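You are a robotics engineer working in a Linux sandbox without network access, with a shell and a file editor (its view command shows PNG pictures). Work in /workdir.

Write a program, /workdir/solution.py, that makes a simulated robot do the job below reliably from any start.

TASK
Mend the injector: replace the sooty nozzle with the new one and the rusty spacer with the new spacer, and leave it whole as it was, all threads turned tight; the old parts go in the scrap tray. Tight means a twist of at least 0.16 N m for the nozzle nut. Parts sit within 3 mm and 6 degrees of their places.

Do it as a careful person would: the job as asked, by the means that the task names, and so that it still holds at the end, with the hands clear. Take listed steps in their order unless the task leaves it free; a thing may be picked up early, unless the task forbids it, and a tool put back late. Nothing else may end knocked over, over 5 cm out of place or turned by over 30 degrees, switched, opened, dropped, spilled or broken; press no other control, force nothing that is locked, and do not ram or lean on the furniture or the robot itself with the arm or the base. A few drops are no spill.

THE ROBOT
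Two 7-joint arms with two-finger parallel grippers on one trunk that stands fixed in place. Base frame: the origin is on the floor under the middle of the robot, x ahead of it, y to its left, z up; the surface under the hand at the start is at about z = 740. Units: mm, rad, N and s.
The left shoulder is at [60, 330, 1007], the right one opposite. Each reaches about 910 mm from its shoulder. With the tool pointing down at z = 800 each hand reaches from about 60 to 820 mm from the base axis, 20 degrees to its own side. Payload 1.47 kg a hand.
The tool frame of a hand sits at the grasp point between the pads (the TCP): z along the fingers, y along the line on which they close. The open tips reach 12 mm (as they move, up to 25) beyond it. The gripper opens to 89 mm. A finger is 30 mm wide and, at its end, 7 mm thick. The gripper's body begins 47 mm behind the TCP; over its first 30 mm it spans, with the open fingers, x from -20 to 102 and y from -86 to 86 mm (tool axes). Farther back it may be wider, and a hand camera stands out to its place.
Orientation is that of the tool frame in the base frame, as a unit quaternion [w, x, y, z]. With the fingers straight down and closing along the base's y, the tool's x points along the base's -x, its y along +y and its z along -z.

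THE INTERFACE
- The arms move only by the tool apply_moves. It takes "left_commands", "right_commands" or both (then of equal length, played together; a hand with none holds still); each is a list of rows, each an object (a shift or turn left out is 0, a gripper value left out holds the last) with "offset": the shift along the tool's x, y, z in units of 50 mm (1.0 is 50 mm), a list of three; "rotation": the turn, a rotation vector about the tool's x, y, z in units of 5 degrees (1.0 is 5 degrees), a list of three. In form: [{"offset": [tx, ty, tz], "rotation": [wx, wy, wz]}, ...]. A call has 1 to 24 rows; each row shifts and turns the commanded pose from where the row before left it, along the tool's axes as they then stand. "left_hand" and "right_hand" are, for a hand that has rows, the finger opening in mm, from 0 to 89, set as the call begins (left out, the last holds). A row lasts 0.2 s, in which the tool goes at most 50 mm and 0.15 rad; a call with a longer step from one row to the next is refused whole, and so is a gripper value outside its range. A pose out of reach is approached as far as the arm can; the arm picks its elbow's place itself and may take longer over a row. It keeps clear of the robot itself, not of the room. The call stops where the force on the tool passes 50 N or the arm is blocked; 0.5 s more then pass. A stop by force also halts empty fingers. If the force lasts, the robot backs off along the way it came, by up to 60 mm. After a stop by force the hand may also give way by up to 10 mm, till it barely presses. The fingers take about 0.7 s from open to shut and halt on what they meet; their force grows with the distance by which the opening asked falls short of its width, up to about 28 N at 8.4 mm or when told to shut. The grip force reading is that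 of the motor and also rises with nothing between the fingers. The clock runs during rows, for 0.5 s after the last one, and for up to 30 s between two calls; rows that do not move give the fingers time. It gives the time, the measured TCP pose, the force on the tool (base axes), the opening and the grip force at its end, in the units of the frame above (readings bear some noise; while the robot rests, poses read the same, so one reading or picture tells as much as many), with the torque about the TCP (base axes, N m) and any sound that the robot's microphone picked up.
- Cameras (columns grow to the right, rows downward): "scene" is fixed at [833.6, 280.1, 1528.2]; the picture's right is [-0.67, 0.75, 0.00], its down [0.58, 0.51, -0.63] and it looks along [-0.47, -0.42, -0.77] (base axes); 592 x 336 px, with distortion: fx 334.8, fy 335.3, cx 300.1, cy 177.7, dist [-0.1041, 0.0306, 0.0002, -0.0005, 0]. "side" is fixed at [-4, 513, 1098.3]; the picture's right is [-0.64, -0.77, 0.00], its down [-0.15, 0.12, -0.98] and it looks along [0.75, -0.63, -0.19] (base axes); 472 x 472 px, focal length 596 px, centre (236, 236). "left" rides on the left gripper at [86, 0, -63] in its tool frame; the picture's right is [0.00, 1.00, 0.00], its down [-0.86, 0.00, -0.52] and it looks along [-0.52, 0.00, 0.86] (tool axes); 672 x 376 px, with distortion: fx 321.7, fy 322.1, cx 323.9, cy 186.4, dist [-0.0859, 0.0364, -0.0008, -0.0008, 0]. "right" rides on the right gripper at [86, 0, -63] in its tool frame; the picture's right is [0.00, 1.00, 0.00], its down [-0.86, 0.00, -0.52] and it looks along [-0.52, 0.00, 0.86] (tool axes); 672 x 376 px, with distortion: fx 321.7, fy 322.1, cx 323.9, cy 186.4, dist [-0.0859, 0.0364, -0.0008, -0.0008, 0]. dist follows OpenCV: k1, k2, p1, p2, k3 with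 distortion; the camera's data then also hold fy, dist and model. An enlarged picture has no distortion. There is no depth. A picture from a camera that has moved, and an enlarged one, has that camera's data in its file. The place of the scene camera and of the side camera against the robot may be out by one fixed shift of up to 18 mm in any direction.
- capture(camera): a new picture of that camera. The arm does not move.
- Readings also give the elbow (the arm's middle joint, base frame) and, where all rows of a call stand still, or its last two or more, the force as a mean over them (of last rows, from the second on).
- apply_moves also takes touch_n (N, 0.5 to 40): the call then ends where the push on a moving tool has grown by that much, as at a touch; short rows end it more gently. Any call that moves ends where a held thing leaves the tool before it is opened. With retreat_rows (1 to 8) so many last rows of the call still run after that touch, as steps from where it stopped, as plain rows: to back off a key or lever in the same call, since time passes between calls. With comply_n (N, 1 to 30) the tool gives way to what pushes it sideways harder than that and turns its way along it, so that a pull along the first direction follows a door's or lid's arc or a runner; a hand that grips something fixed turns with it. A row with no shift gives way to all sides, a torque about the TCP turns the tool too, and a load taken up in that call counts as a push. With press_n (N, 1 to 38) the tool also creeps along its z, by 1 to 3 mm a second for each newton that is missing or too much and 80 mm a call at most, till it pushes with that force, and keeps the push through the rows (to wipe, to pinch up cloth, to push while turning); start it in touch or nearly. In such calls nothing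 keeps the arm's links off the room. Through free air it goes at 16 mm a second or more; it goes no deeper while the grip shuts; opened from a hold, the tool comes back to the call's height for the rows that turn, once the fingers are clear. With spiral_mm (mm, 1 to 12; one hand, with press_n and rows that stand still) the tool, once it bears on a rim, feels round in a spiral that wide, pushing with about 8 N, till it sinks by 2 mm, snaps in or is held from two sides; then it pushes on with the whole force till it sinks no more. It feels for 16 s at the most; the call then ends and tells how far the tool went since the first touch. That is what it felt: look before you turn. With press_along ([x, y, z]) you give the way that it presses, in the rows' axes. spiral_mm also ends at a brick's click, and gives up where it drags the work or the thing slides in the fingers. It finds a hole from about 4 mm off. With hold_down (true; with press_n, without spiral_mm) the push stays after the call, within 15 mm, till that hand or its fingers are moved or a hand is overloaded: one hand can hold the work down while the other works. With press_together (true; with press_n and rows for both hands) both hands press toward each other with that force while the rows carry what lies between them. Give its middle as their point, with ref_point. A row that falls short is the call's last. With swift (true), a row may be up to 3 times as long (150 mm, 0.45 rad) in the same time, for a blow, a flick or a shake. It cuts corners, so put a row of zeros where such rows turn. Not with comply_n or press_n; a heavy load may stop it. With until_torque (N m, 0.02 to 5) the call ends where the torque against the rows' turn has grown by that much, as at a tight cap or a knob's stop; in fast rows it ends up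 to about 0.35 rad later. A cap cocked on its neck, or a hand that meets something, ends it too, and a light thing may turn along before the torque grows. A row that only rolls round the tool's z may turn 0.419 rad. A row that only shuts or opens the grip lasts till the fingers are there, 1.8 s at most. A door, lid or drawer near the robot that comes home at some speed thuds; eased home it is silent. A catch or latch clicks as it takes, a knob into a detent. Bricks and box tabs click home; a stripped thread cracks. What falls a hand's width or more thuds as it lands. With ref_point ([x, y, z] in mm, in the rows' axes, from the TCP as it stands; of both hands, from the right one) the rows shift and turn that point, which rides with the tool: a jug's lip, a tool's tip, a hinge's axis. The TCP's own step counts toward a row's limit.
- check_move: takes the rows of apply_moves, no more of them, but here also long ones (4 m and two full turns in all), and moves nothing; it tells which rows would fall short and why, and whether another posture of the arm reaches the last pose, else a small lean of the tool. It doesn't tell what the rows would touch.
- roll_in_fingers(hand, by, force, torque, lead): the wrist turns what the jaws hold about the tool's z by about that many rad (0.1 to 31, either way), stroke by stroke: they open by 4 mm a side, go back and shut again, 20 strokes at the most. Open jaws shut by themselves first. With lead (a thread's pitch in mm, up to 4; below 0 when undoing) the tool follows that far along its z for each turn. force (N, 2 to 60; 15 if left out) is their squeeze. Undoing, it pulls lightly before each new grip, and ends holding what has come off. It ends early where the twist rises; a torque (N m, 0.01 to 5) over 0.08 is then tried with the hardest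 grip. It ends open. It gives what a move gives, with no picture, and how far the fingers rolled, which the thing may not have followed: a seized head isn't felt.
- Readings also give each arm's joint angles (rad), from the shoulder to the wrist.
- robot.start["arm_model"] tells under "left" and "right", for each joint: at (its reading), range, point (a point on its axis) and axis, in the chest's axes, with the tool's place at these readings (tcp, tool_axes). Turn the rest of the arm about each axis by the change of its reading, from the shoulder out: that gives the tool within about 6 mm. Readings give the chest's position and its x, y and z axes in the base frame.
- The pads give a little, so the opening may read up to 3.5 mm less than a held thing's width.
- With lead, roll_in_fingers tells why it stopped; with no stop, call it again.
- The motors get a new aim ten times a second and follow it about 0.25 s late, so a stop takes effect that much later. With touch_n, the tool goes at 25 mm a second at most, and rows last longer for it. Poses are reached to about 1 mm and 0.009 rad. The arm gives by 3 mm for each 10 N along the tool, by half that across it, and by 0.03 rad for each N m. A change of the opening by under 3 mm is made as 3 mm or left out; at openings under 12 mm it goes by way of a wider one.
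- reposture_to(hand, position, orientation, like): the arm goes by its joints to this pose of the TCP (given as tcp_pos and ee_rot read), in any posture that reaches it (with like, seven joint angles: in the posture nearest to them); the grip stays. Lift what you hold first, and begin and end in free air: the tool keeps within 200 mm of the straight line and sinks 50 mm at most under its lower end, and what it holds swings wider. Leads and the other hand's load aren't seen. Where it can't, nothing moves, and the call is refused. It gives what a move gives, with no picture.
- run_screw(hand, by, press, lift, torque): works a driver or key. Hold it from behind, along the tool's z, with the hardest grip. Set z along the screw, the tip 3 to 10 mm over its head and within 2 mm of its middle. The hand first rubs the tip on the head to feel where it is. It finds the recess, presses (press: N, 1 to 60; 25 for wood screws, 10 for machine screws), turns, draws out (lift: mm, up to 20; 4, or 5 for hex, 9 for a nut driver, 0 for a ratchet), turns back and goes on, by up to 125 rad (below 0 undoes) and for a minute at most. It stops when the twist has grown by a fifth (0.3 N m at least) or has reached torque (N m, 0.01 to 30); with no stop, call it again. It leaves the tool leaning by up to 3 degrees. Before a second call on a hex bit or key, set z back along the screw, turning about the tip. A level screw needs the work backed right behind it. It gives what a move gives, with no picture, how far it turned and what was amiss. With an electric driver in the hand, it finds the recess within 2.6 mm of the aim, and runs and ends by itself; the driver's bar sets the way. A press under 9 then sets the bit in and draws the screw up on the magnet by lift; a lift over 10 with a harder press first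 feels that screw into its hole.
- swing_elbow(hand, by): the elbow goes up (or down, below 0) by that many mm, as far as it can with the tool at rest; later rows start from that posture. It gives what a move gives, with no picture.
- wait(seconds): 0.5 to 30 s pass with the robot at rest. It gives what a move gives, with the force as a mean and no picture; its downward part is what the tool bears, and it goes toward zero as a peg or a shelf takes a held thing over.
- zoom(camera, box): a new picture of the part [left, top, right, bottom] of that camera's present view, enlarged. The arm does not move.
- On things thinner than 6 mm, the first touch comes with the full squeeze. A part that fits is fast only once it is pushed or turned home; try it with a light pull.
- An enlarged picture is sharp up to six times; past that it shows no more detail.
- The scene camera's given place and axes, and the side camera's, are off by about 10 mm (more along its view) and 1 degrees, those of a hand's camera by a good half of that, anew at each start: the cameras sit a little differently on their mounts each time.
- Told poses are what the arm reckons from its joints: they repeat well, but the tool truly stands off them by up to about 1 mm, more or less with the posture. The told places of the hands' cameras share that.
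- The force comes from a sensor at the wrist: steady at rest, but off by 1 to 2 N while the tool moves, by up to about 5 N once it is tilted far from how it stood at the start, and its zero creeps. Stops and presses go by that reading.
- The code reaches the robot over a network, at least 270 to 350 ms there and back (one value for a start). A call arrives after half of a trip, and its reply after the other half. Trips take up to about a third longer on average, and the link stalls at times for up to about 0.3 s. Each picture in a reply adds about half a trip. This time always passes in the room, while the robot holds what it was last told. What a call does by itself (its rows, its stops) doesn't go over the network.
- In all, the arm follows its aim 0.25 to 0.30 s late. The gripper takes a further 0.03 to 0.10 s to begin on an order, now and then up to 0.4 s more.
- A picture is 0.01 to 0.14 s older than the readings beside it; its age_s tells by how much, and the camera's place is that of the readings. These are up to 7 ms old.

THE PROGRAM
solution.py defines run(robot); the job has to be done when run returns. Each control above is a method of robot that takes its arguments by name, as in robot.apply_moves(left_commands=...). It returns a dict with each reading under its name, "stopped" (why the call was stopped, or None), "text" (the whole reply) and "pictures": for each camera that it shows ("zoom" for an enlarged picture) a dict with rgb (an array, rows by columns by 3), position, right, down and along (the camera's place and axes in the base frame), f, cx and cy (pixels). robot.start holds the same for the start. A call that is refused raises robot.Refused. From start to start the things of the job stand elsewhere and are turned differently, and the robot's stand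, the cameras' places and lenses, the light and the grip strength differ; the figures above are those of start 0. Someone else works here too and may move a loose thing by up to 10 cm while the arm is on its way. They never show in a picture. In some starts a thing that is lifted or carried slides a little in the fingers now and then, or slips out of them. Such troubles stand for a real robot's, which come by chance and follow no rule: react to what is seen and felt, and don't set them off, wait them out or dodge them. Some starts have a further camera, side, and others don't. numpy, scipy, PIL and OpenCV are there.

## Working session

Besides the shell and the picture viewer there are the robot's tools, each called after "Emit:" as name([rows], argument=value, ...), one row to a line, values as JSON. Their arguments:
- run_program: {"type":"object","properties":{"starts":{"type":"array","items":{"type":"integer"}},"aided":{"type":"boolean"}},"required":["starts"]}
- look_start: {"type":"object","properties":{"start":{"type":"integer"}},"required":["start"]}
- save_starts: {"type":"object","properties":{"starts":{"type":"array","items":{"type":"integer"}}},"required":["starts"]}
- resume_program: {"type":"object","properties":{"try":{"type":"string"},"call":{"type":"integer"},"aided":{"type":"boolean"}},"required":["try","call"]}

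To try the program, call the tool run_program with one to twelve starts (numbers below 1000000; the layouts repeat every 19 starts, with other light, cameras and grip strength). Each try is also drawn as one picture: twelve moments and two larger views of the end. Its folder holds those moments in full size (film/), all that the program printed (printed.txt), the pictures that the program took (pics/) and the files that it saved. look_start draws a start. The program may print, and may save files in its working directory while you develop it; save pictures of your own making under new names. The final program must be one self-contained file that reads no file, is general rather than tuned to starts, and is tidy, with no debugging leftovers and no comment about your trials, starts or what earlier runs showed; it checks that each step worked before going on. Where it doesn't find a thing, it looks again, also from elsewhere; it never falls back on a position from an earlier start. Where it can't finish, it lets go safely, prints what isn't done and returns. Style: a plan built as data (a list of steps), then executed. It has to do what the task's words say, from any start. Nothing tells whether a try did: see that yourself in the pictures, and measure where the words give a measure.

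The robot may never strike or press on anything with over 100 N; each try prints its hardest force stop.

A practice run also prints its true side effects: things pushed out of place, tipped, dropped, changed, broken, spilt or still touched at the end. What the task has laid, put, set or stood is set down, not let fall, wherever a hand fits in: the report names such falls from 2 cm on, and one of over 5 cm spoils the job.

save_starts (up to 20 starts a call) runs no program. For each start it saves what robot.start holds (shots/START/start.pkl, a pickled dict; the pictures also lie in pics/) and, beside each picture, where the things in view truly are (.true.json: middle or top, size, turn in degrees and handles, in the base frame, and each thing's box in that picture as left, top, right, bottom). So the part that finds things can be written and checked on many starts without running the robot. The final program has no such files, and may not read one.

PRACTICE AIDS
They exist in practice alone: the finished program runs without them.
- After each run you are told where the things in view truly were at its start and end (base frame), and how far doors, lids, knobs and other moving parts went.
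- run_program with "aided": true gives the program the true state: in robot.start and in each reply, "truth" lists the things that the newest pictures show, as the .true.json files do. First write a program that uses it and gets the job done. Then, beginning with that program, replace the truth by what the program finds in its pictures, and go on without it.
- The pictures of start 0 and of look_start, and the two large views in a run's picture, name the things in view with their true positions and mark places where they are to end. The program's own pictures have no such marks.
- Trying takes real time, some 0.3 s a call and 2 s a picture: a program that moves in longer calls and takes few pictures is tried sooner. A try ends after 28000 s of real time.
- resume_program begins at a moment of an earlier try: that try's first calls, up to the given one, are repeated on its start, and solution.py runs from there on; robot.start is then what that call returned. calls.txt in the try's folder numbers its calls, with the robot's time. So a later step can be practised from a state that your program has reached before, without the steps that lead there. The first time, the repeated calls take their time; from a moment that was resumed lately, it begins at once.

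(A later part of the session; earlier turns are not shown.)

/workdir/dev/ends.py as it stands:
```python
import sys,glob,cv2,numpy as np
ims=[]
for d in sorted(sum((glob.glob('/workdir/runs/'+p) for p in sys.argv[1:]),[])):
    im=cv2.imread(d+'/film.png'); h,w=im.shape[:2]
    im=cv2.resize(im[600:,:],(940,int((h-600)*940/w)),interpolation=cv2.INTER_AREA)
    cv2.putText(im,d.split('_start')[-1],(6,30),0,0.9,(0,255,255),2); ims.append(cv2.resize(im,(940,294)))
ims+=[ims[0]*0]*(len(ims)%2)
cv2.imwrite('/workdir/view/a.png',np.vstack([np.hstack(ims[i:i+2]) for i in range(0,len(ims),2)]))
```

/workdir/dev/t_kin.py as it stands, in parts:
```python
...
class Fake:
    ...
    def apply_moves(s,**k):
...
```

Emit:
run_program(starts=[1012,1013,1014,1015,1016,1017,1018])

```text
start 1012: the program ran to its end; ended at 924 s after 317 calls; force stops 0; side effects: none; picture: runs/026_start1012/film.png
truly, at the start (base frame, mm): new spacer middle [278.0, 187.0, 746.0], turned 136.0 degrees; new nozzle middle [435.0, -102.0, 767.0], turned 63.0 degrees; nozzle nut middle [375.0, -30.0, 849.0], turned -90.0 degrees; sooty nozzle middle [375.0, -30.0, 874.0], turned -90.0 degrees; scrap tray top [405.0, -250.0, 744.0], turned -90.0 degrees; scrap tray middle [405.0, -250.0, 755.0], turned -90.0 degrees
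truly, at the end (base frame, mm): new spacer middle [375.0, -30.0, 841.0], turned 115.0 degrees; new nozzle middle [375.0, -30.0, 874.0], turned 144.0 degrees; nozzle nut middle [375.0, -30.0, 849.0], turned -71.0 degrees; sooty nozzle middle [440.0, -250.0, 771.0], turned -134.0 degrees; rusty spacer middle [375.0, -250.0, 750.0], turned -134.0 degrees; scrap tray top [405.0, -250.0, 744.0], turned -90.0 degrees; exhaust rocker middle [414.0, 416.0, 747.0], turned 7.0 degrees; scrap tray middle [405.0, -250.0, 755.0], turned -90.0 degrees; shaft pedestal middle [411.0, 331.0, 749.0], turned -96.0 degrees; exhaust rocker middle [299.0, 396.0, 747.0], turned 2.0 degrees; spacer spring middle [280.0, 465.0, 750.0], turned -90.0 degrees; shaft nut middle [500.0, 340.0, 747.0], turned 90.0 degrees; exhaust rocker middle [301.0, 325.0, 747.0], turned -6.0 degrees; end collar middle [280.0, 540.0, 744.0], turned -90.0 degrees; leaflet middle [648.0, -60.0, 873.0], turned -87.0 degrees; inlet rocker middle [412.0, 666.0, 747.0], turned -2.0 degrees
The injector is mended and the old parts are in the scrap tray.

start 1013: the program ran to its end; ended at 877 s after 329 calls; force stops 0; side effects: none; picture: runs/026_start1013/film.png
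truly, at the start (base frame, mm): new spacer middle [585.0, 135.0, 746.0], turned -66.0 degrees; new nozzle middle [513.0, 51.0, 767.0], turned 90.0 degrees; nozzle nut middle [475.0, -130.0, 849.0], turned -90.0 degrees; sooty nozzle middle [475.0, -130.0, 874.0], turned -90.0 degrees; scrap tray top [505.0, -350.0, 744.0], turned -90.0 degrees; shaft pedestal middle [511.0, 231.0, 749.0], turned -96.0 degrees; shaft nut middle [600.0, 240.0, 747.0], turned 90.0 degrees; exhaust rocker middle [401.0, 225.0, 747.0], turned -6.0 degrees; scrap tray middle [505.0, -350.0, 755.0], turned -90.0 degrees; exhaust rocker middle [514.0, 316.0, 747.0], turned 7.0 degrees
truly, at the end (base frame, mm): new spacer middle [475.0, -130.0, 841.0], turned -93.0 degrees; new nozzle middle [475.0, -130.0, 874.0], turned 64.0 degrees; nozzle nut middle [475.0, -130.0, 849.0], turned -87.0 degrees; sooty nozzle middle [539.0, -351.0, 771.0], turned -116.0 degrees; rusty spacer middle [474.0, -351.0, 750.0], turned -116.0 degrees; scrap tray top [505.0, -350.0, 744.0], turned -90.0 degrees; end collar middle [380.0, 440.0, 744.0], turned -90.0 degrees; spacer spring middle [380.0, 365.0, 750.0], turned -90.0 degrees; scrap tray middle [505.0, -350.0, 755.0], turned -90.0 degrees; exhaust rocker middle [399.0, 296.0, 747.0], turned 2.0 degrees; inlet rocker middle [512.0, 566.0, 747.0], turned -2.0 degrees; exhaust rocker middle [514.0, 316.0, 747.0], turned 7.0 degrees; exhaust rocker middle [401.0, 225.0, 747.0], turned -6.0 degrees; shaft pedestal middle [511.0, 231.0, 749.0], turned -96.0 degrees
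The injector is mended and the old parts are in the scrap tray.

start 1014: the program ran to its end; ended at 879 s after 328 calls; force stops 0; side effects: none; picture: runs/026_start1014/film.png
truly, at the start (base frame, mm): new spacer middle [664.0, -119.0, 746.0], turned 46.0 degrees; new nozzle middle [512.0, -139.0, 767.0], turned 64.0 degrees; nozzle nut middle [575.0, -30.0, 849.0], turned -90.0 degrees; sooty nozzle middle [575.0, -30.0, 874.0], turned -90.0 degrees; scrap tray top [605.0, -250.0, 744.0], turned -90.0 degrees
truly, at the end (base frame, mm): new spacer middle [575.0, -29.0, 841.0], turned 56.0 degrees; new nozzle middle [575.0, -30.0, 874.0], turned 117.0 degrees; nozzle nut middle [575.0, -30.0, 849.0], turned -79.0 degrees; sooty nozzle middle [639.0, -249.0, 771.0], turned -121.0 degrees; rusty spacer middle [574.0, -249.0, 750.0], turned -121.0 degrees; scrap tray top [605.0, -250.0, 744.0], turned -90.0 degrees; spacer spring middle [480.0, 465.0, 750.0], turned -90.0 degrees; exhaust rocker middle [499.0, 396.0, 747.0], turned 2.0 degrees; end collar middle [480.0, 540.0, 744.0], turned -90.0 degrees; exhaust rocker middle [501.0, 325.0, 747.0], turned -6.0 degrees; scrap tray middle [605.0, -250.0, 755.0], turned -90.0 degrees; exhaust rocker middle [614.0, 416.0, 747.0], turned 7.0 degrees; shaft pedestal middle [611.0, 331.0, 749.0], turned -96.0 degrees
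take_nut_off: the nut did not come to rest where it should
The injector is mended and the old parts are in the scrap tray.

start 1015: the program ran to its end; ended at 846 s after 315 calls; force stops 0; side effects: none; picture: runs/026_start1015/film.png
truly, at the start (base frame, mm): new spacer middle [480.0, -9.0, 746.0], turned -74.0 degrees; new nozzle middle [506.0, 87.0, 767.0], turned -59.0 degrees; nozzle nut middle [575.0, -30.0, 849.0], turned -90.0 degrees; sooty nozzle middle [575.0, -30.0, 874.0], turned -90.0 degrees; scrap tray top [605.0, -250.0, 744.0], turned -90.0 degrees
truly, at the end (base frame, mm): new spacer middle [575.0, -30.0, 841.0], turned -72.0 degrees; new nozzle middle [575.0, -30.0, 874.0], turned -117.0 degrees; nozzle nut middle [575.0, -30.0, 849.0], turned -79.0 degrees; sooty nozzle middle [638.0, -251.0, 771.0], turned -122.0 degrees; rusty spacer middle [573.0, -249.0, 750.0], turned -121.0 degrees; scrap tray top [605.0, -250.0, 744.0], turned -90.0 degrees; spacer spring middle [480.0, 465.0, 750.0], turned -90.0 degrees; exhaust rocker middle [499.0, 396.0, 747.0], turned 2.0 degrees; end collar middle [480.0, 540.0, 744.0], turned -90.0 degrees; exhaust rocker middle [501.0, 325.0, 747.0], turned -6.0 degrees; scrap tray middle [605.0, -250.0, 755.0], turned -90.0 degrees; exhaust rocker middle [614.0, 416.0, 747.0], turned 7.0 degrees; shaft pedestal middle [611.0, 331.0, 749.0], turned -96.0 degrees
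The injector is mended and the old parts are in the scrap tray.

start 1016: the program ran to its end; ended at 935 s after 324 calls; force stops 0; side effects: none; picture: runs/026_start1016/film.png
truly, at the start (base frame, mm): new spacer middle [534.0, 27.0, 746.0], turned 170.0 degrees; new nozzle middle [286.0, -85.0, 767.0], turned 139.0 degrees; nozzle nut middle [375.0, -30.0, 849.0], turned -90.0 degrees; sooty nozzle middle [375.0, -30.0, 874.0], turned -90.0 degrees; scrap tray top [405.0, -250.0, 744.0], turned -90.0 degrees; scrap tray middle [405.0, -250.0, 755.0], turned -90.0 degrees
truly, at the end (base frame, mm): new spacer middle [375.0, -30.0, 841.0], turned 178.0 degrees; new nozzle middle [375.0, -30.0, 874.0], turned 116.0 degrees; nozzle nut middle [375.0, -30.0, 849.0], turned -71.0 degrees; sooty nozzle middle [438.0, -251.0, 771.0], turned -134.0 degrees; rusty spacer middle [373.0, -250.0, 750.0], turned -135.0 degrees; scrap tray top [405.0, -250.0, 744.0], turned -90.0 degrees; exhaust rocker middle [414.0, 416.0, 747.0], turned 7.0 degrees; scrap tray middle [405.0, -250.0, 755.0], turned -90.0 degrees; shaft pedestal middle [411.0, 331.0, 749.0], turned -96.0 degrees; exhaust rocker middle [299.0, 396.0, 747.0], turned 2.0 degrees; spacer spring middle [280.0, 465.0, 750.0], turned -90.0 degrees; shaft nut middle [500.0, 340.0, 747.0], turned 90.0 degrees; exhaust rocker middle [301.0, 325.0, 747.0], turned -6.0 degrees; end collar middle [280.0, 540.0, 744.0], turned -90.0 degrees; inlet rocker middle [412.0, 666.0, 747.0], turned -2.0 degrees
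The injector is mended and the old parts are in the scrap tray.

start 1017: the program ran to its end; ended at 949 s after 349 calls; force stops 0; side effects: none; picture: runs/026_start1017/film.png
truly, at the start (base frame, mm): new spacer middle [407.0, 95.0, 746.0], turned 26.0 degrees; new nozzle middle [457.0, 171.0, 767.0], turned 46.0 degrees; nozzle nut middle [375.0, -30.0, 849.0], turned -90.0 degrees; sooty nozzle middle [375.0, -30.0, 874.0], turned -90.0 degrees; scrap tray top [405.0, -250.0, 744.0], turned -90.0 degrees; shaft pedestal middle [411.0, 331.0, 749.0], turned -96.0 degrees; shaft nut middle [500.0, 340.0, 747.0], turned 90.0 degrees; exhaust rocker middle [301.0, 325.0, 747.0], turned -6.0 degrees; exhaust rocker middle [414.0, 416.0, 747.0], turned 7.0 degrees; exhaust rocker middle [299.0, 396.0, 747.0], turned 2.0 degrees; scrap tray middle [405.0, -250.0, 755.0], turned -90.0 degrees; leaflet middle [668.0, -15.0, 873.0], turned -71.0 degrees
truly, at the end (base frame, mm): new spacer middle [375.0, -30.0, 841.0], turned 29.0 degrees; new nozzle middle [375.0, -30.0, 874.0], turned 50.0 degrees; nozzle nut middle [375.0, -30.0, 849.0], turned 81.0 degrees; sooty nozzle middle [440.0, -242.0, 756.0], turned -90.0 degrees; rusty spacer middle [372.0, -250.0, 750.0], turned -135.0 degrees; scrap tray top [405.0, -250.0, 744.0], turned -90.0 degrees; exhaust rocker middle [414.0, 416.0, 747.0], turned 7.0 degrees; scrap tray middle [405.0, -250.0, 755.0], turned -90.0 degrees; shaft pedestal middle [411.0, 331.0, 749.0], turned -96.0 degrees; exhaust rocker middle [299.0, 396.0, 747.0], turned 2.0 degrees; shaft nut middle [500.0, 340.0, 747.0], turned 90.0 degrees; exhaust rocker middle [301.0, 325.0, 747.0], turned -6.0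 degrees
scrap: the sooty nozzle slipped out of the fingers
The injector is mended and the old parts are in the scrap tray.

start 1018: the program ran to its end; ended at 900 s after 338 calls; force stops 0; side effects: none; picture: runs/026_start1018/film.png
truly, at the start (base frame, mm): new spacer middle [487.0, -6.0, 746.0], turned -171.0 degrees; new nozzle middle [369.0, 189.0, 767.0], turned 143.0 degrees; nozzle nut middle [375.0, -30.0, 849.0], turned -90.0 degrees; sooty nozzle middle [375.0, -30.0, 874.0], turned -90.0 degrees; scrap tray top [405.0, -250.0, 744.0], turned -90.0 degrees; scrap tray middle [405.0, -250.0, 755.0], turned -90.0 degrees; shaft pedestal middle [411.0, 331.0, 749.0], turned -96.0 degrees; exhaust rocker middle [301.0, 325.0, 747.0], turned -6.0 degrees; shaft nut middle [500.0, 340.0, 747.0], turned 90.0 degrees
truly, at the end (base frame, mm): new spacer middle [375.0, -30.0, 841.0], turned -164.0 degrees; new nozzle middle [375.0, -30.0, 874.0], turned 127.0 degrees; nozzle nut middle [375.0, -30.0, 849.0], turned -72.0 degrees; sooty nozzle middle [436.0, -250.0, 771.0], turned -134.0 degrees; rusty spacer middle [372.0, -249.0, 750.0], turned -134.0 degrees; scrap tray top [405.0, -250.0, 744.0], turned -90.0 degrees; exhaust rocker middle [414.0, 416.0, 747.0], turned 7.0 degrees; scrap tray middle [405.0, -250.0, 755.0], turned -90.0 degrees; shaft pedestal middle [411.0, 331.0, 749.0], turned -96.0 degrees; exhaust rocker middle [299.0, 396.0, 747.0], turned 2.0 degrees; spacer spring middle [280.0, 465.0, 750.0], turned -90.0 degrees; shaft nut middle [500.0, 340.0, 747.0], turned 90.0 degrees; exhaust rocker middle [301.0, 325.0, 747.0], turned -6.0 degrees; end collar middle [280.0, 540.0, 744.0], turned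 -90.0 degrees; inlet rocker middle [412.0, 665.0, 747.0], turned -2.0 degrees
The injector is mended and the old parts are in the scrap tray.
```

```bash
cd /workdir && python dev/ends.py '026_*'; ls runs/026_start1017 | head -30; cat runs/026_start1017/printed.txt; echo; tail -45 runs/026_start1017/calls.txt | cut -c1-260
```

```text
calls.txt
film
film.png
pics
printed.txt
solution.py
scrap: the sooty nozzle slipped out of the fingers
The injector is mended and the old parts are in the scrap tray.

305 766.3 s apply_moves
306 768.5 s apply_moves
307 769.8 s apply_moves
308 771.6 s apply_moves
309 773.7 s apply_moves
310 775.0 s apply_moves
311 776.9 s reposture_to
312 778.8 s apply_moves
313 779.1 s zoom
314 781.3 s apply_moves
315 782.6 s apply_moves
316 784.9 s reposture_to
317 786.3 s reposture_to
318 788.6 s reposture_to
319 790.1 s reposture_to
320 791.5 s reposture_to
321 792.8 s reposture_to
322 794.7 s apply_moves
323 800.4 s apply_moves
324 801.9 s apply_moves
325 868.4 s roll_in_fingers
326 916.0 s roll_in_fingers
327 917.2 s apply_moves
328 919.1 s apply_moves
329 921.2 s apply_moves
330 922.7 s reposture_to
331 924.6 s apply_moves
332 925.0 s zoom
333 927.3 s apply_moves
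334 928.6 s apply_moves
335 930.2 s reposture_to
336 932.4 s reposture_to
337 933.8 s reposture_to
338 935.3 s reposture_to
339 937.0 s reposture_to
340 937.4 s zoom
341 938.8 s apply_moves
342 940.7 s reposture_to
343 941.1 s zoom
344 942.9 s reposture_to
345 943.2 s zoom
346 944.5 s apply_moves
347 945.8 s reposture_to
348 946.2 s zoom
349 948.5 s reposture_to
```

View /workdir/runs/026_start1017/film.png

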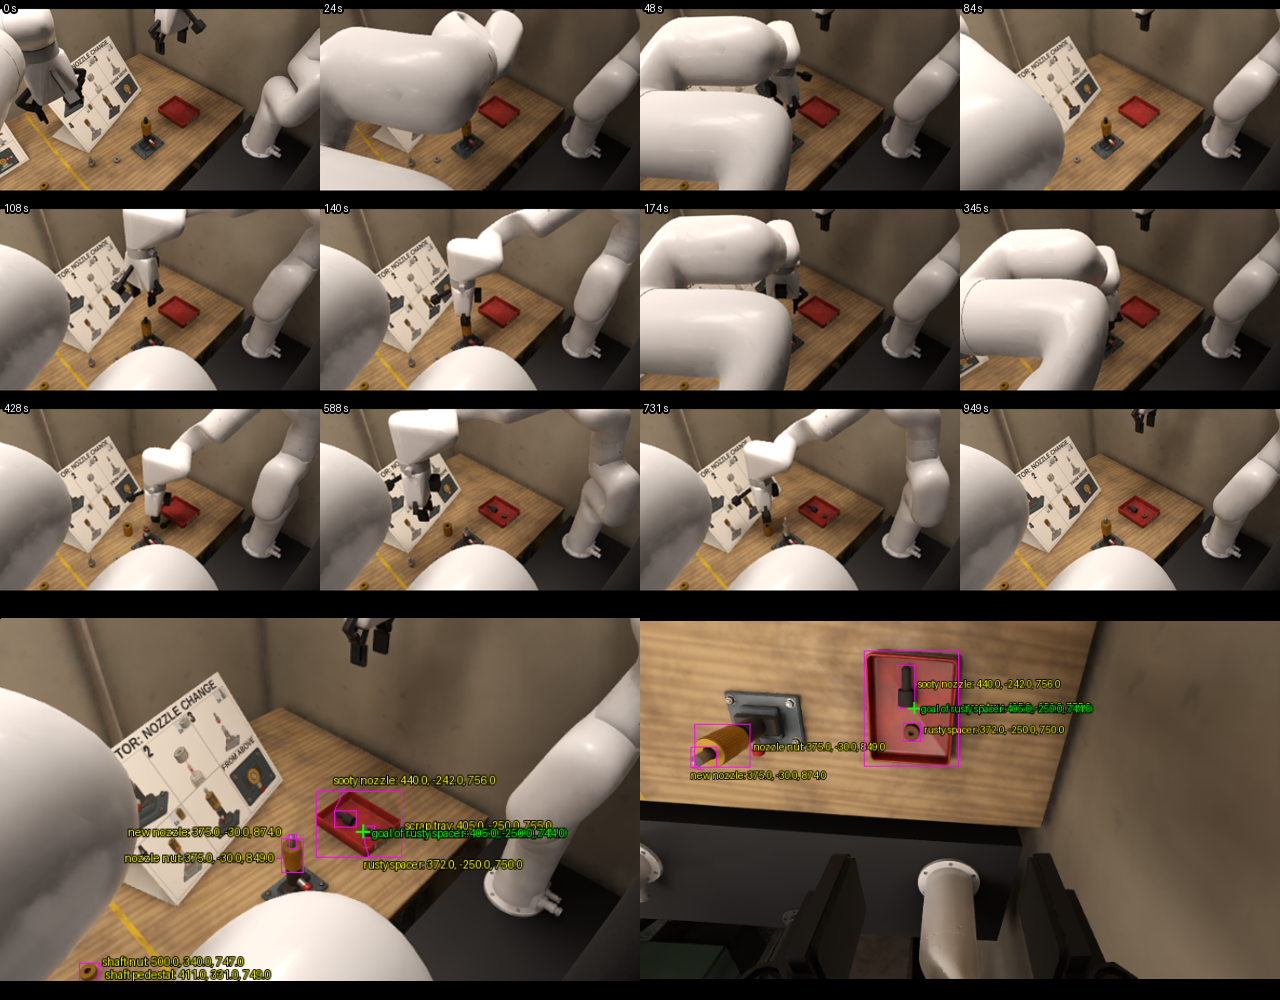

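```bash
cd /workdir && grep -n "^def \|^class \|^    def " solution.py | sed -n 1,200p
```

```text
50:class Trouble(Exception):
54:def rot(vector):
58:def unit(vectors):
62:def wrap(angle):
66:def heading(angle):
70:def level(point, z):
74:def apart(one, other):
79:def tilt(axis):
83:def block(x_range, y_range, top):
89:def disc(size):
93:def opened(mask, size):
100:class Shape:
104:    def __init__(self, corners, hold=0, ends=(1,)):
113:    def middle(self, pose):
116:    def flipped(self, pose):
119:    def lowest(self, pose):
123:    def resting(self, point):
130:    def edges(self, pose, eye):
173:class Part:
176:    def __init__(self, name, shape, colour, seat, guide=PIN_TOP):
184:    def seen_at(self, fit):
188:    def span(self, grip):
191:    def square(self, point, closing):
198:    def middle(self):
202:    def handle(self):
206:    def worn(self):
210:    def width(self):
216:class View:
219:    def __init__(self, picture, mount, wood):
226:    def remount(self, mount):
231:    def project(self, points):
235:    def shows(self, pixels, border=2):
238:    def sample(self, mask, points):
244:    def scale(self, point):
248:    def meet(self, pixels, point, normal=Z):
254:    def tones(self):
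260:    def colours(self):
280:    def slopes(self, blur):
290:    def outline(self, shape, pose):
298:    def silhouette(self, shape, pose):
308:    def patches(self, mask, z, smallest, largest):
323:def power_across(slopes, normals):
328:def slide(view, shape, guesses, reach, normal=Z):
356:def nearest_edges(slopes, pixels, normals, reach):
371:def refine(view, shape, pose, shifts, turns=(), reaches=NEAR_REACHES):
395:def best(fits, likely=np.zeros(3)):
400:def knurl_up(view, pose):
412:def fit_resting(view, shape, point, reach, likely):
423:def fit_stacked(view, forms, origin):
434:def fit_caught(view, part, origin):
443:def fit_crown(view, point, reach):
449:def stands_out(view, shape, pose):
457:def colour_of(view, shape, pose):
469:def find_inlet(views, origin):
477:def fit_tray(view, table):
496:class Chart:
500:    def __init__(self, views, origin):
523:    def hulls(mask, least_area):
530:    def forget(self, point, radius):
533:    def bare_spots(self, margin):
542:class Arm:
550:    def __init__(self, robot, side):
565:    def read(self, reply):
572:    def lean(self):
576:    def call(self, control, **arguments):
592:    def empty_fingers(self):
599:    def take(self, part):
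603:    def carried(self):
606:    def bearing(self, point):
609:    def attitude(self, point, twist=0, lean=0):
612:    def twist_facing(self, point, direction):
616:    def links(self, joints):
626:    def elbow(self, joints):
629:    def solve(self, joints, point, rotation, first=1):
642:    def posture(self, point, twist=0, lean=0):
650:    def swing_to(self, point, twist, lean):
662:    def travel(self, point, twist=0, lean=0):
682:    def follow(self, poses, **options):
698:    def glide(self, shift, turn=np.zeros(3), rows=1, **options):
704:    def go_level(self, z, step, **options):
709:    def route(self, columns, point, twist, lean):
723:    def keeps_elbow_in(self, route):
735:    def carry(self, columns, point, twist, lean):
742:    def rise(self):
749:    def feel_down(self, z, slack):
755:    def set_fingers(self, opening):
759:    def let_go(self):
762:    def zoom(self, box):
769:    def look_wide(self):
775:    def look_at(self, point, radius):
787:    def look_down(self, eye):
796:    def bulk(self, point, twist, lean, opening):
807:    def room(self, columns, point, twist, lean, opening):
814:    def hanging(self, point, twist, lean):
819:    def lowest_level(self, columns, point, twist, lean):
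832:    def fits(self, columns, spot, twist, lean, opening, least_room):
837:    def reaches(self, point, twist, lean):
846:class Job:
849:    def __init__(self, robot):
860:    def park(self, arm):
871:    def use(self, arm):
876:    def arm_for(self, point):
879:    def nut_arm(self):
883:    def obstacles(self, spared):
901:    def find_injector(self):
917:    def calibrate(self, side):
954:    def solve_mount(arm, views, seen):
970:    def recognise(self, arm, colour, point, reach):
990:    def identify(self, arm, part, point, reach):
999:    def still_there(arm, part):
1004:    def sightings(self, arm, view, colour):
1021:    def survey(self, *names):
1057:    def in_tray(self, points, margin=5):
1062:    def on_injector(self, part):
1065:    def see_on_injector(self, arm, part):
1082:    def seated(self, arm, part):
1086:    def look_over(self, part):
1105:    def locate(self, part):
1121:    def look_round_injector(self, part):
1134:    def look_at_tray(self, arm):
1147:    def look_in_hand(self, arm):
1164:    def grip_point(arm, part, grip):
1172:    def grips(self, arm, part):
1183:    def choose_grip(self, arm, part, grips):
1200:    def pick_up(self, arm, part, grip):
1231:    def set_down(self, arm, spot, twist, lean):
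1244:    def plan_spot(self, arm, lean):
1265:    def stand_load(self, arm):
1277:    def lay_in_tray(self, arm):
1291:    def pick_up_anyhow(self, arm, part):
1305:    def move_aside(self, arm):
1308:    def turn_up(self, arm, part):
1320:    def fetch(self, part):
1335:    def holder(self, part):
1338:    def lower_onto_injector(self, arm, part):
1358:    def roll_nut(self, arm, direction, **options):
1373:    def unscrew_nut(self, arm):
1386:    def take_nut_off(self):
1405:    def scrap(self, name):
1421:    def fit(self, name):
1435:    def tighten_nut(self):
1449:    def stand_clear(self):
1457:    def recover(self):
1483:def attempt(job, step):
1498:def run(robot):
```

```bash
cd /workdir && sed -n 1335,1507p solution.py; ls dev; sed -n 1,80p dev/build.py
```

```text
    def holder(self, part):
        return next((arm for arm in (self.right, self.left) if arm.load is part), None)

    def lower_onto_injector(self, arm, part):
        """Line the load up with the injector's axis and slide it down to its seat."""
        arm.carry(self.obstacles(part), arm.origin, 0, 0)
        for _ in range(2):
            if not self.look_in_hand(arm) or tilt(part.pose.axis) > 0.14:
                self.stand_load(arm)
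                raise Trouble(f'the {part.name} lay askew in the fingers')
            position, rotation = arm.aim
            axis = rotation @ arm.load_pose.axis
            turn = np.cross(axis, Z) * (tilt(axis) > 0.025)
            shift = arm.origin + (part.guide + 7) * Z - position - rot(turn) @ rotation @ arm.load_pose.foot
            arm.glide(shift, turn, int(np.linalg.norm(shift) / 4) + 2, touch_n=5)
        seat = arm.position[2] + arm.origin[2] + part.seat - part.pose.foot[2]
        arm.feel_down(seat, 45)
        if arm.position[2] > seat + 2.5:
            arm.glide(0 * Z, rows=4, press_n=8, spiral_mm=3)
        if arm.position[2] > seat + 4:
            raise Trouble(f'the {part.name} would not go down to its seat')
        arm.let_go()

    def roll_nut(self, arm, direction, **options):
        """Take the nut and turn it till the roll tells of a stop; that reason is given."""
        point = level(arm.origin, self.nut.handle[2] + FINGERTIP - 10)
        arm.travel(arm.origin + TRAVEL * Z)
        arm.set_fingers(self.nut.width + FINGER_GAP)
        if arm.go_level(point[2], 5, touch_n=4):
            raise Trouble('the fingers met something on the way to the nut')
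        for _ in range(5):
            stopped = arm.call('roll_in_fingers', hand=arm.side, by=31 * direction, lead=PITCH * direction,
                               force=40, **options)
            arm.aim = arm.position, arm.rotation
            if stopped:
                return stopped
        raise Trouble('the nut turns without end')

    def unscrew_nut(self, arm):
        """Turn the nut off its thread and lift it a little, to feel that it is free."""
        stopped = self.roll_nut(arm, -1)
        if 'come off' not in stopped:
            raise Trouble(f'the nut did not come off: {stopped}')
        self.nut.pose = Pose(arm.origin + (self.nut.seat + 4) * Z, Z)
        arm.take(self.nut)
        if arm.go_level(arm.position[2] + 20, 3, touch_n=10):
            arm.let_go()
            raise Trouble('the nut still holds on its thread')

    # -------------------------------------------------------------------------- the steps

    def take_nut_off(self):
        """Unscrew the nut and stand it on the table."""
        nut = self.nut
        if not self.holder(nut):
            arm = self.nut_arm()
            arm.set_fingers(60)
            if not self.see_on_injector(arm, nut):
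                self.locate(nut)
                if self.on_injector(nut):
                    raise Trouble('the nut is hard to see')
                return
            if nut.pose.foot[2] > arm.origin[2] + nut.seat + 4:
                self.pick_up_anyhow(arm, nut)
            else:
                self.unscrew_nut(arm)
        self.stand_load(self.holder(nut))
        if self.locate(nut) and self.on_injector(nut):
            raise Trouble('the nut is still on the injector')

    def scrap(self, name):
        """Bring the part to the scrap tray, unless it is seen to be there."""
        part = self.parts[name]
        for _ in range(5):
            if self.left.load:
                self.stand_load(self.left)
            self.look_at_tray(self.use(self.right))
            if not self.holder(part):
                arm = self.locate(part)
                if self.in_tray(part.middle):
                    return
                self.pick_up_anyhow(arm, part)
            if self.right.load:
                self.lay_in_tray(self.right)
        raise Trouble(f'the {name} does not stay in the scrap tray')

    def fit(self, name):
        """Put the part on the injector, and look that it sits in its place."""
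        part = self.parts[name]
        arm = self.holder(part)
        if arm and (arm.lean or tilt(part.pose.axis) > 0.14):
            self.stand_load(arm)
        arm = self.holder(part) or self.fetch(part)
        if arm:
            self.lower_onto_injector(arm, part)
            arm.rise()
            arm.set_fingers(60)
            if not self.see_on_injector(arm, part) or not self.seated(arm, part):
                raise Trouble(f'the {name} is not in its place')

    def tighten_nut(self):
        """Turn the nut to its torque, and look that it has gone down its thread."""
        arm, nut = self.nut_arm(), self.nut
        stopped = self.roll_nut(arm, 1, torque=TORQUE)
        arm.set_fingers(60)
        if 'torque' not in stopped:
            raise Trouble(f'the nut did not come tight: {stopped}')
        if not self.see_on_injector(arm, nut):
            raise Trouble('the nut was not seen on the injector')
        if nut.pose.foot[2] - arm.origin[2] > nut.seat - THREAD_DEPTH / 2:
            self.roll_nut(arm, -1)
            arm.set_fingers(60)
            raise Trouble('the nut came tight too high up')

    def stand_clear(self):
        """Set down whatever is still held and take both hands away."""
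        for arm in (self.right, self.left):
            if arm.load:
                self.stand_load(arm)
        self.park(self.right)
        self.park(self.left)

    def recover(self):
        """After trouble: let things come to rest and take the working hand up, out of their way."""
        for arm in (self.right, self.left):
            if arm not in self.parked:
                arm.call('wait', seconds=2)
                arm.rise()


PLAN = [
    Step('the injector found', Job.find_injector, ()),
    Step('the left camera calibrated', Job.calibrate, ('left',)),
    Step('the right camera calibrated', Job.calibrate, ('right',)),
    Step('the tray and the new parts found', Job.survey, ('new spacer', 'new nozzle')),
    Step('the nut taken off', Job.take_nut_off, ()),
    Step('the sooty nozzle scrapped', Job.scrap, ('sooty nozzle',)),
    Step('the rusty spacer scrapped', Job.scrap, ('rusty spacer',)),
    Step('the new spacer fitted', Job.fit, ('new spacer',)),
    Step('the new nozzle fitted', Job.fit, ('new nozzle',)),
    Step('the nut put on', Job.fit, ('nut',)),
    Step('the nut tightened', Job.tighten_nut, ()),
    Step('the sooty nozzle still in the tray', Job.scrap, ('sooty nozzle',)),
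    Step('the rusty spacer still in the tray', Job.scrap, ('rusty spacer',)),
]
FINISH = Step('the hands clear', Job.stand_clear, ())


def attempt(job, step):
    """Run one step till it works. False if it never does, or if it leads an arm into the room twice."""
    troubles = []
    while len(troubles) < TRIES and sum('blocked' in trouble for trouble in troubles) < 2:
        try:
            if troubles:
                job.recover()
            step.method(job, *step.arguments)
            return True
        except (Trouble, ValueError, cv2.error) as trouble:     # the last two: a picture that allows no fit
            print(f'{step.method.__name__}: {trouble}')
            troubles.append(str(trouble))
    return False


def run(robot):
    job, undone = Job(robot), list(PLAN)
    while undone and attempt(job, undone[0]):
        undone.pop(0)
    if not attempt(job, FINISH):
        undone.append(FINISH)
    if undone:
        print('Not done:', '; '.join(step.aim for step in undone))
    else:
        print('The injector is mended and the old parts are in the scrap tray.')
bad.py
base.py
base2.py
base3.py
build.py
col.py
core.py
core_v14.py
core_v15.py
core_v16.py
core_v17.py
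core_v18.py
core_v19.py
core_v20.py
core_v21.py
devtools.py
dig.py
e1.py
ed.py
ends.py
ev_a.pkl
ev_b.pkl
ev_c.pkl
ev_old.pkl
evset.py
kin.py
lg.sh
mkset.py
mont.py
mounts.pkl
mounts9.pkl
offline.py
ov.py
plot.py
set.pkl
sh.py
shots.py
show.py
t.py
t1.py
t2.py
t3.py
t4.py
t5.py
t6.py
t7.py
t8.py
t_cal.py
t_cand.py
t_fix.py
t_ik.py
t_in.py
t_kin.py
t_kn.py
t_ov2.py
t_park.py
t_st.py
t_st2.py
t_still.py
t_wide.py
vis.py
x_drop.py
x_leaf.py
x_torque.py
import sys,re
src=open('/workdir/dev/core.py').read()
mode=sys.argv[1] if len(sys.argv)>1 else 'dev'
if mode=='final':
    out='\n'.join(l for l in src.split('\n') if not l.rstrip().endswith('#dev'))
else:
    out=src.replace('from devtools import note, shot, Logged  #dev',open('/workdir/dev/devtools.py').read())
    for f in sys.argv[2:]: out+='\n'+open(f).read()
open('/workdir/solution.py','w').write(out)
compile(out,'solution.py','exec'); print(mode,len(out.split('\n')),'lines')
```

View /workdir/view/a.png

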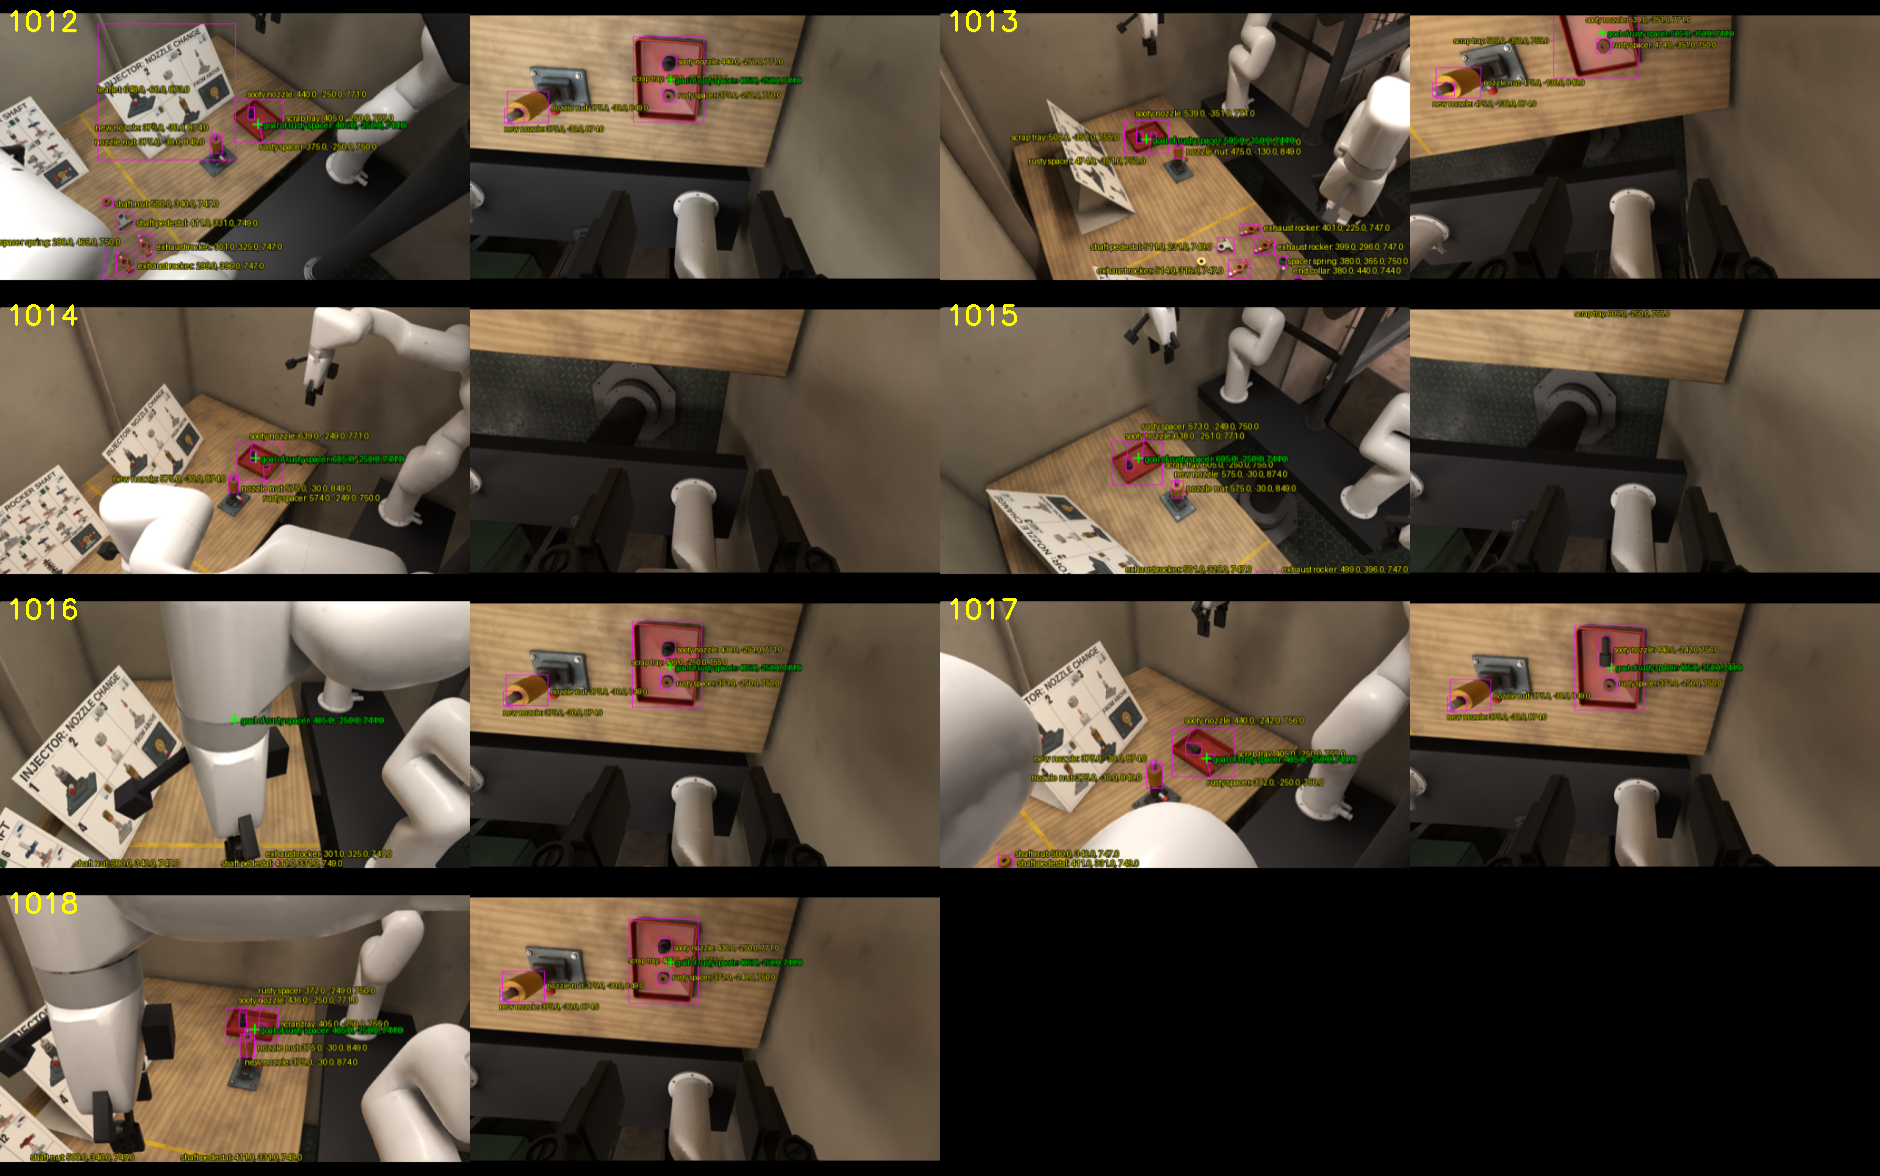

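```bash
cd /workdir && cp solution.py dev/solution_final.py && md5sum dev/solution_final.py && cat dev/x_torque.py && sed -n 542,600p solution.py && sed -n 682,708p solution.py && sed -n 755,761p solution.py; ls runs | grep -E '^02[3-6]'; tail -20 runs/023_*/printed.txt | cut -c1-250 | head -60
```

```text
27b36462db6a06506421d1a80ba9200d  dev/solution_final.py

# dev only: after the job, measure the twist that it takes to move the nut
def _measure(job):
    arm=job.nut_arm(); arm.travel(arm.origin+TRAVEL*Z); arm.set_fingers(49)
    arm.go_level(job.nut.handle[2]+FINGERTIP-10,5,touch_n=4); arm.set_fingers(0)
    def tz(): return arm.robot.wait(seconds=0.5)[arm.side+'_ft_torque'][2]
    zero=tz(); out=[]
    for k in range(24):
        arm.glide(0*Z,Z*np.radians(0.5 if k<16 else 3),2); out.append(round(tz()-zero,2))
    print('BREAKAWAY',out); arm.let_go(); arm.rise()
PLAN.append(Step('measured',_measure,()))
class Arm:
    """One arm with its gripper and camera.

    The tool's attitude is given by a twist (0: the camera faces away from the arm's shoulder)
    and a lean about the line on which the fingers close (above 0: the camera rises).
    """
    TWIST_RANGE = 2.65

    def __init__(self, robot, side):
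        self.robot, self.side = robot, side
        self.model = {key: np.array(value) for key, value in robot.start['arm_model'][side].items()}
        self.chest = np.array(robot.start['chest position'])
        self.shoulder = self.chest + self.model['point'][0]
        self.sign = 1 if side == 'right' else -1
        self.read(robot.start)
        self.aim = self.position, self.rotation
        self.lens = robot.start['pictures'][side]
        self.lens_place = (self.lens['position'] - self.position) @ self.rotation
        self.lens_axes = np.array([self.lens[key] for key in ('right', 'down', 'along')]) @ self.rotation
        self.mount, self.wood = np.zeros(6), None
        self.origin = TABLE * Z     # where the injector's axis meets the table, as this arm reckons
        self.load, self.load_pose, self.load_width = None, None, None

    def read(self, reply):
        self.position = np.array(reply[self.side + '_tcp_pos'], float)
        self.rotation = Rotation.from_quat(np.roll(reply[self.side + '_ee_rot'], -1)).as_matrix()
        self.opening = reply[self.side + '_opening']
        self.joints = np.array(reply[self.side + '_joint angles'])

    @property
    def lean(self):
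        lean = np.arctan2(self.aim[1][2, 0], -self.aim[1][2, 2])
        return lean * (abs(lean) > 0.05)

    def call(self, control, **arguments):
        """Run a control and tell why it stopped, if it did. A lost load is trouble."""
        try:
            reply = getattr(self.robot, control)(**arguments)
        except self.robot.Refused as refusal:
            raise Trouble(f'{control} was refused: {refusal}') from None
        self.read(reply)
        if self.load:
            self.load.pose = self.carried()
            if self.opening < self.load_width - 4 or 'left the tool' in (reply['stopped'] or ''):
                self.aim = self.position, self.rotation
                lost, self.load = self.load, None
                self.empty_fingers()
                raise Trouble(f'the {lost.name} slipped out of the fingers')
        return reply['stopped']

    def empty_fingers(self):
        """After a slip the fingers may shut on something slimmer. Take that down by touch and let go."""
        self.follow([self.aim] * 3)
        if self.opening > 3:
            self.feel_down(self.origin[2] + FINGERTIP, OVERHEAD)
            self.let_go()

    def take(self, part):
        self.load, self.load_width = part, self.opening
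    def follow(self, poses, **options):
        """Move through these poses (position, rotation), one to a row. Tells why it stopped, if it did."""
        for first in range(0, len(poses), 24):
            (position, rotation), rows = self.aim, []
            for pose in poses[first:first + 24]:
                turn = Rotation.from_matrix(rotation.T @ pose[1]).as_rotvec(degrees=True)
                shift = (pose[0] - position) @ rotation
                rows.append({'offset': (shift / 50).tolist(), 'rotation': (turn / 5).tolist()})
                position, rotation = pose
            stopped = self.call('apply_moves', **{self.side + '_commands': rows}, **options)
            astray = stopped or options.get('press_n') or np.linalg.norm(position - self.position) > 3
            self.aim = (self.position, self.rotation) if astray else (position, rotation)
            if stopped:
                return stopped
        return None

    def glide(self, shift, turn=np.zeros(3), rows=1, **options):
        """Shift and turn evenly, in that many rows."""
        position, rotation = self.aim
        shares = np.arange(1, rows + 1) / rows
        return self.follow([(position + share * shift, rot(share * turn) @ rotation) for share in shares], **options)

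    def go_level(self, z, step, **options):
        """Go straight up or down to the level z, in rows of about that length."""
        way = z - self.aim[0][2]
        return self.glide(Z * way, rows=int(abs(way) / step) + 1, **options)

    def set_fingers(self, opening):
        self.load = None
        self.follow([self.aim], **{self.side + '_hand': opening})

    def let_go(self):
        self.set_fingers(self.opening + FINGER_GAP + 1)

023_start10
023_start13
023_start2
023_start6
024_start1000
024_start1001
024_start1002
024_start1003
024_start1004
024_start1005
025_start1006
025_start1007
025_start1008
025_start1009
025_start1010
025_start1011
026_start1012
026_start1013
026_start1014
026_start1015
026_start1016
026_start1017
026_start1018tail: option used in invalid context -- 2
```

```bash
cd /workdir && cat > dev/x_resume_torque.py <<'EOF'
import numpy as np
def run(robot):
    s = robot.start
    print(s.get('stopped'))
    side = min(('left', 'right'), key=lambda k: s[k + '_tcp_pos'][2])
    print(side, s[side + '_tcp_pos'], s[side + '_opening'])
    def move(rows, **kw):
        return robot.apply_moves(**{side + '_commands': rows}, **kw)
    def tz():
        return robot.wait(seconds=0.5)[side + '_ft_torque'][2]
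    move([{'offset': [0, 0, 0]}], **{side + '_hand': 0})
    zero, out = tz(), []
    for k in range(24):
        d = 0.5 if k < 16 else 3
        move([{'rotation': [0, 0, -d / 10]}] * 2)
        out.append(round(tz() - zero, 2))
    print('zero', zero, 'BREAKAWAY', out)
    move([{'offset': [0, 0, 0]}], **{side + '_hand': 50})
EOF
cp dev/x_resume_torque.py solution.py; for d in runs/023_*; do grep BREAKAWAY $d/printed.txt; done
```

```text
BREAKAWAY [-0.26, -0.28, -0.3, -0.31, -0.28, -0.28, -0.3, -0.3, -0.28, -0.17, -0.29, -0.29, -0.27, -0.26, -0.26, -0.26, -0.21, -0.16, -0.14, -0.11, -0.06, -0.04, -0.03, -0.02]
BREAKAWAY [-0.26, -0.21, -0.25, -0.26, -0.22, -0.2, -0.25, -0.24, -0.22, -0.24, -0.24, -0.18, -0.2, -0.21, -0.21, -0.21, -0.15, -0.11, -0.08, -0.06, -0.04, -0.02, -0.04, -0.02]
BREAKAWAY [-0.06, -0.04, -0.04, -0.05, -0.03, -0.06, -0.15, -0.24, -0.23, -0.27, -0.27, -0.27, -0.28, -0.28, -0.28, -0.27, -0.29, -0.24, -0.21, -0.19, -0.12, -0.1, -0.07, -0.04]
BREAKAWAY [-0.17, -0.21, -0.17, -0.14, -0.18, -0.17, -0.15, -0.13, -0.15, -0.1, -0.06, -0.09, -0.09, -0.07, -0.06, -0.07, -0.25, -0.25, -0.26, -0.22, -0.18, -0.16, -0.12, -0.09]
```

Emit:
resume_program(try="026_start1017", call=326)

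```text
start 1017: the program ran to its end; ended at 984 s after 51 calls; force stops 0; side effects: none; picture: runs/027_start1017/film.png
truly, at the start (base frame, mm): new spacer middle [407.0, 95.0, 746.0], turned 26.0 degrees; new nozzle middle [457.0, 171.0, 767.0], turned 46.0 degrees; nozzle nut middle [375.0, -30.0, 849.0], turned -90.0 degrees; sooty nozzle middle [375.0, -30.0, 874.0], turned -90.0 degrees; scrap tray top [405.0, -250.0, 744.0], turned -90.0 degrees; shaft pedestal middle [411.0, 331.0, 749.0], turned -96.0 degrees; shaft nut middle [500.0, 340.0, 747.0], turned 90.0 degrees; exhaust rocker middle [301.0, 325.0, 747.0], turned -6.0 degrees; exhaust rocker middle [414.0, 416.0, 747.0], turned 7.0 degrees; exhaust rocker middle [299.0, 396.0, 747.0], turned 2.0 degrees; scrap tray middle [405.0, -250.0, 755.0], turned -90.0 degrees; leaflet middle [668.0, -15.0, 873.0], turned -71.0 degrees
truly, at the end (base frame, mm): new spacer middle [375.0, -30.0, 841.0], turned 29.0 degrees; new nozzle middle [375.0, -30.0, 874.0], turned 50.0 degrees; nozzle nut middle [375.0, -30.0, 849.0], turned 113.0 degrees; sooty nozzle middle [440.0, -242.0, 756.0], turned -90.0 degrees; rusty spacer middle [372.0, -250.0, 750.0], turned -135.0 degrees; scrap tray top [405.0, -250.0, 744.0], turned -90.0 degrees; scrap tray middle [405.0, -250.0, 755.0], turned -90.0 degrees; leaflet middle [668.0, -15.0, 873.0], turned -71.0 degrees; shaft pedestal middle [411.0, 331.0, 749.0], turned -96.0 degrees; exhaust rocker middle [301.0, 325.0, 747.0], turned -6.0 degrees; shaft nut middle [500.0, 340.0, 747.0], turned 90.0 degrees; exhaust rocker middle [299.0, 396.0, 747.0], turned 2.0 degrees
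the twist at the wrist rose to the torque asked for
left [374.9, -30.0, 862.7] 52.5
zero -0.02 BREAKAWAY [-0.23, -0.27, -0.26, -0.25, -0.28, -0.27, -0.27, -0.27, -0.25, -0.24, -0.24, -0.24, -0.22, -0.21, -0.21, -0.23, -0.16, -0.14, -0.12, -0.08, -0.01, -0.01, 0.02, 0.02]
```

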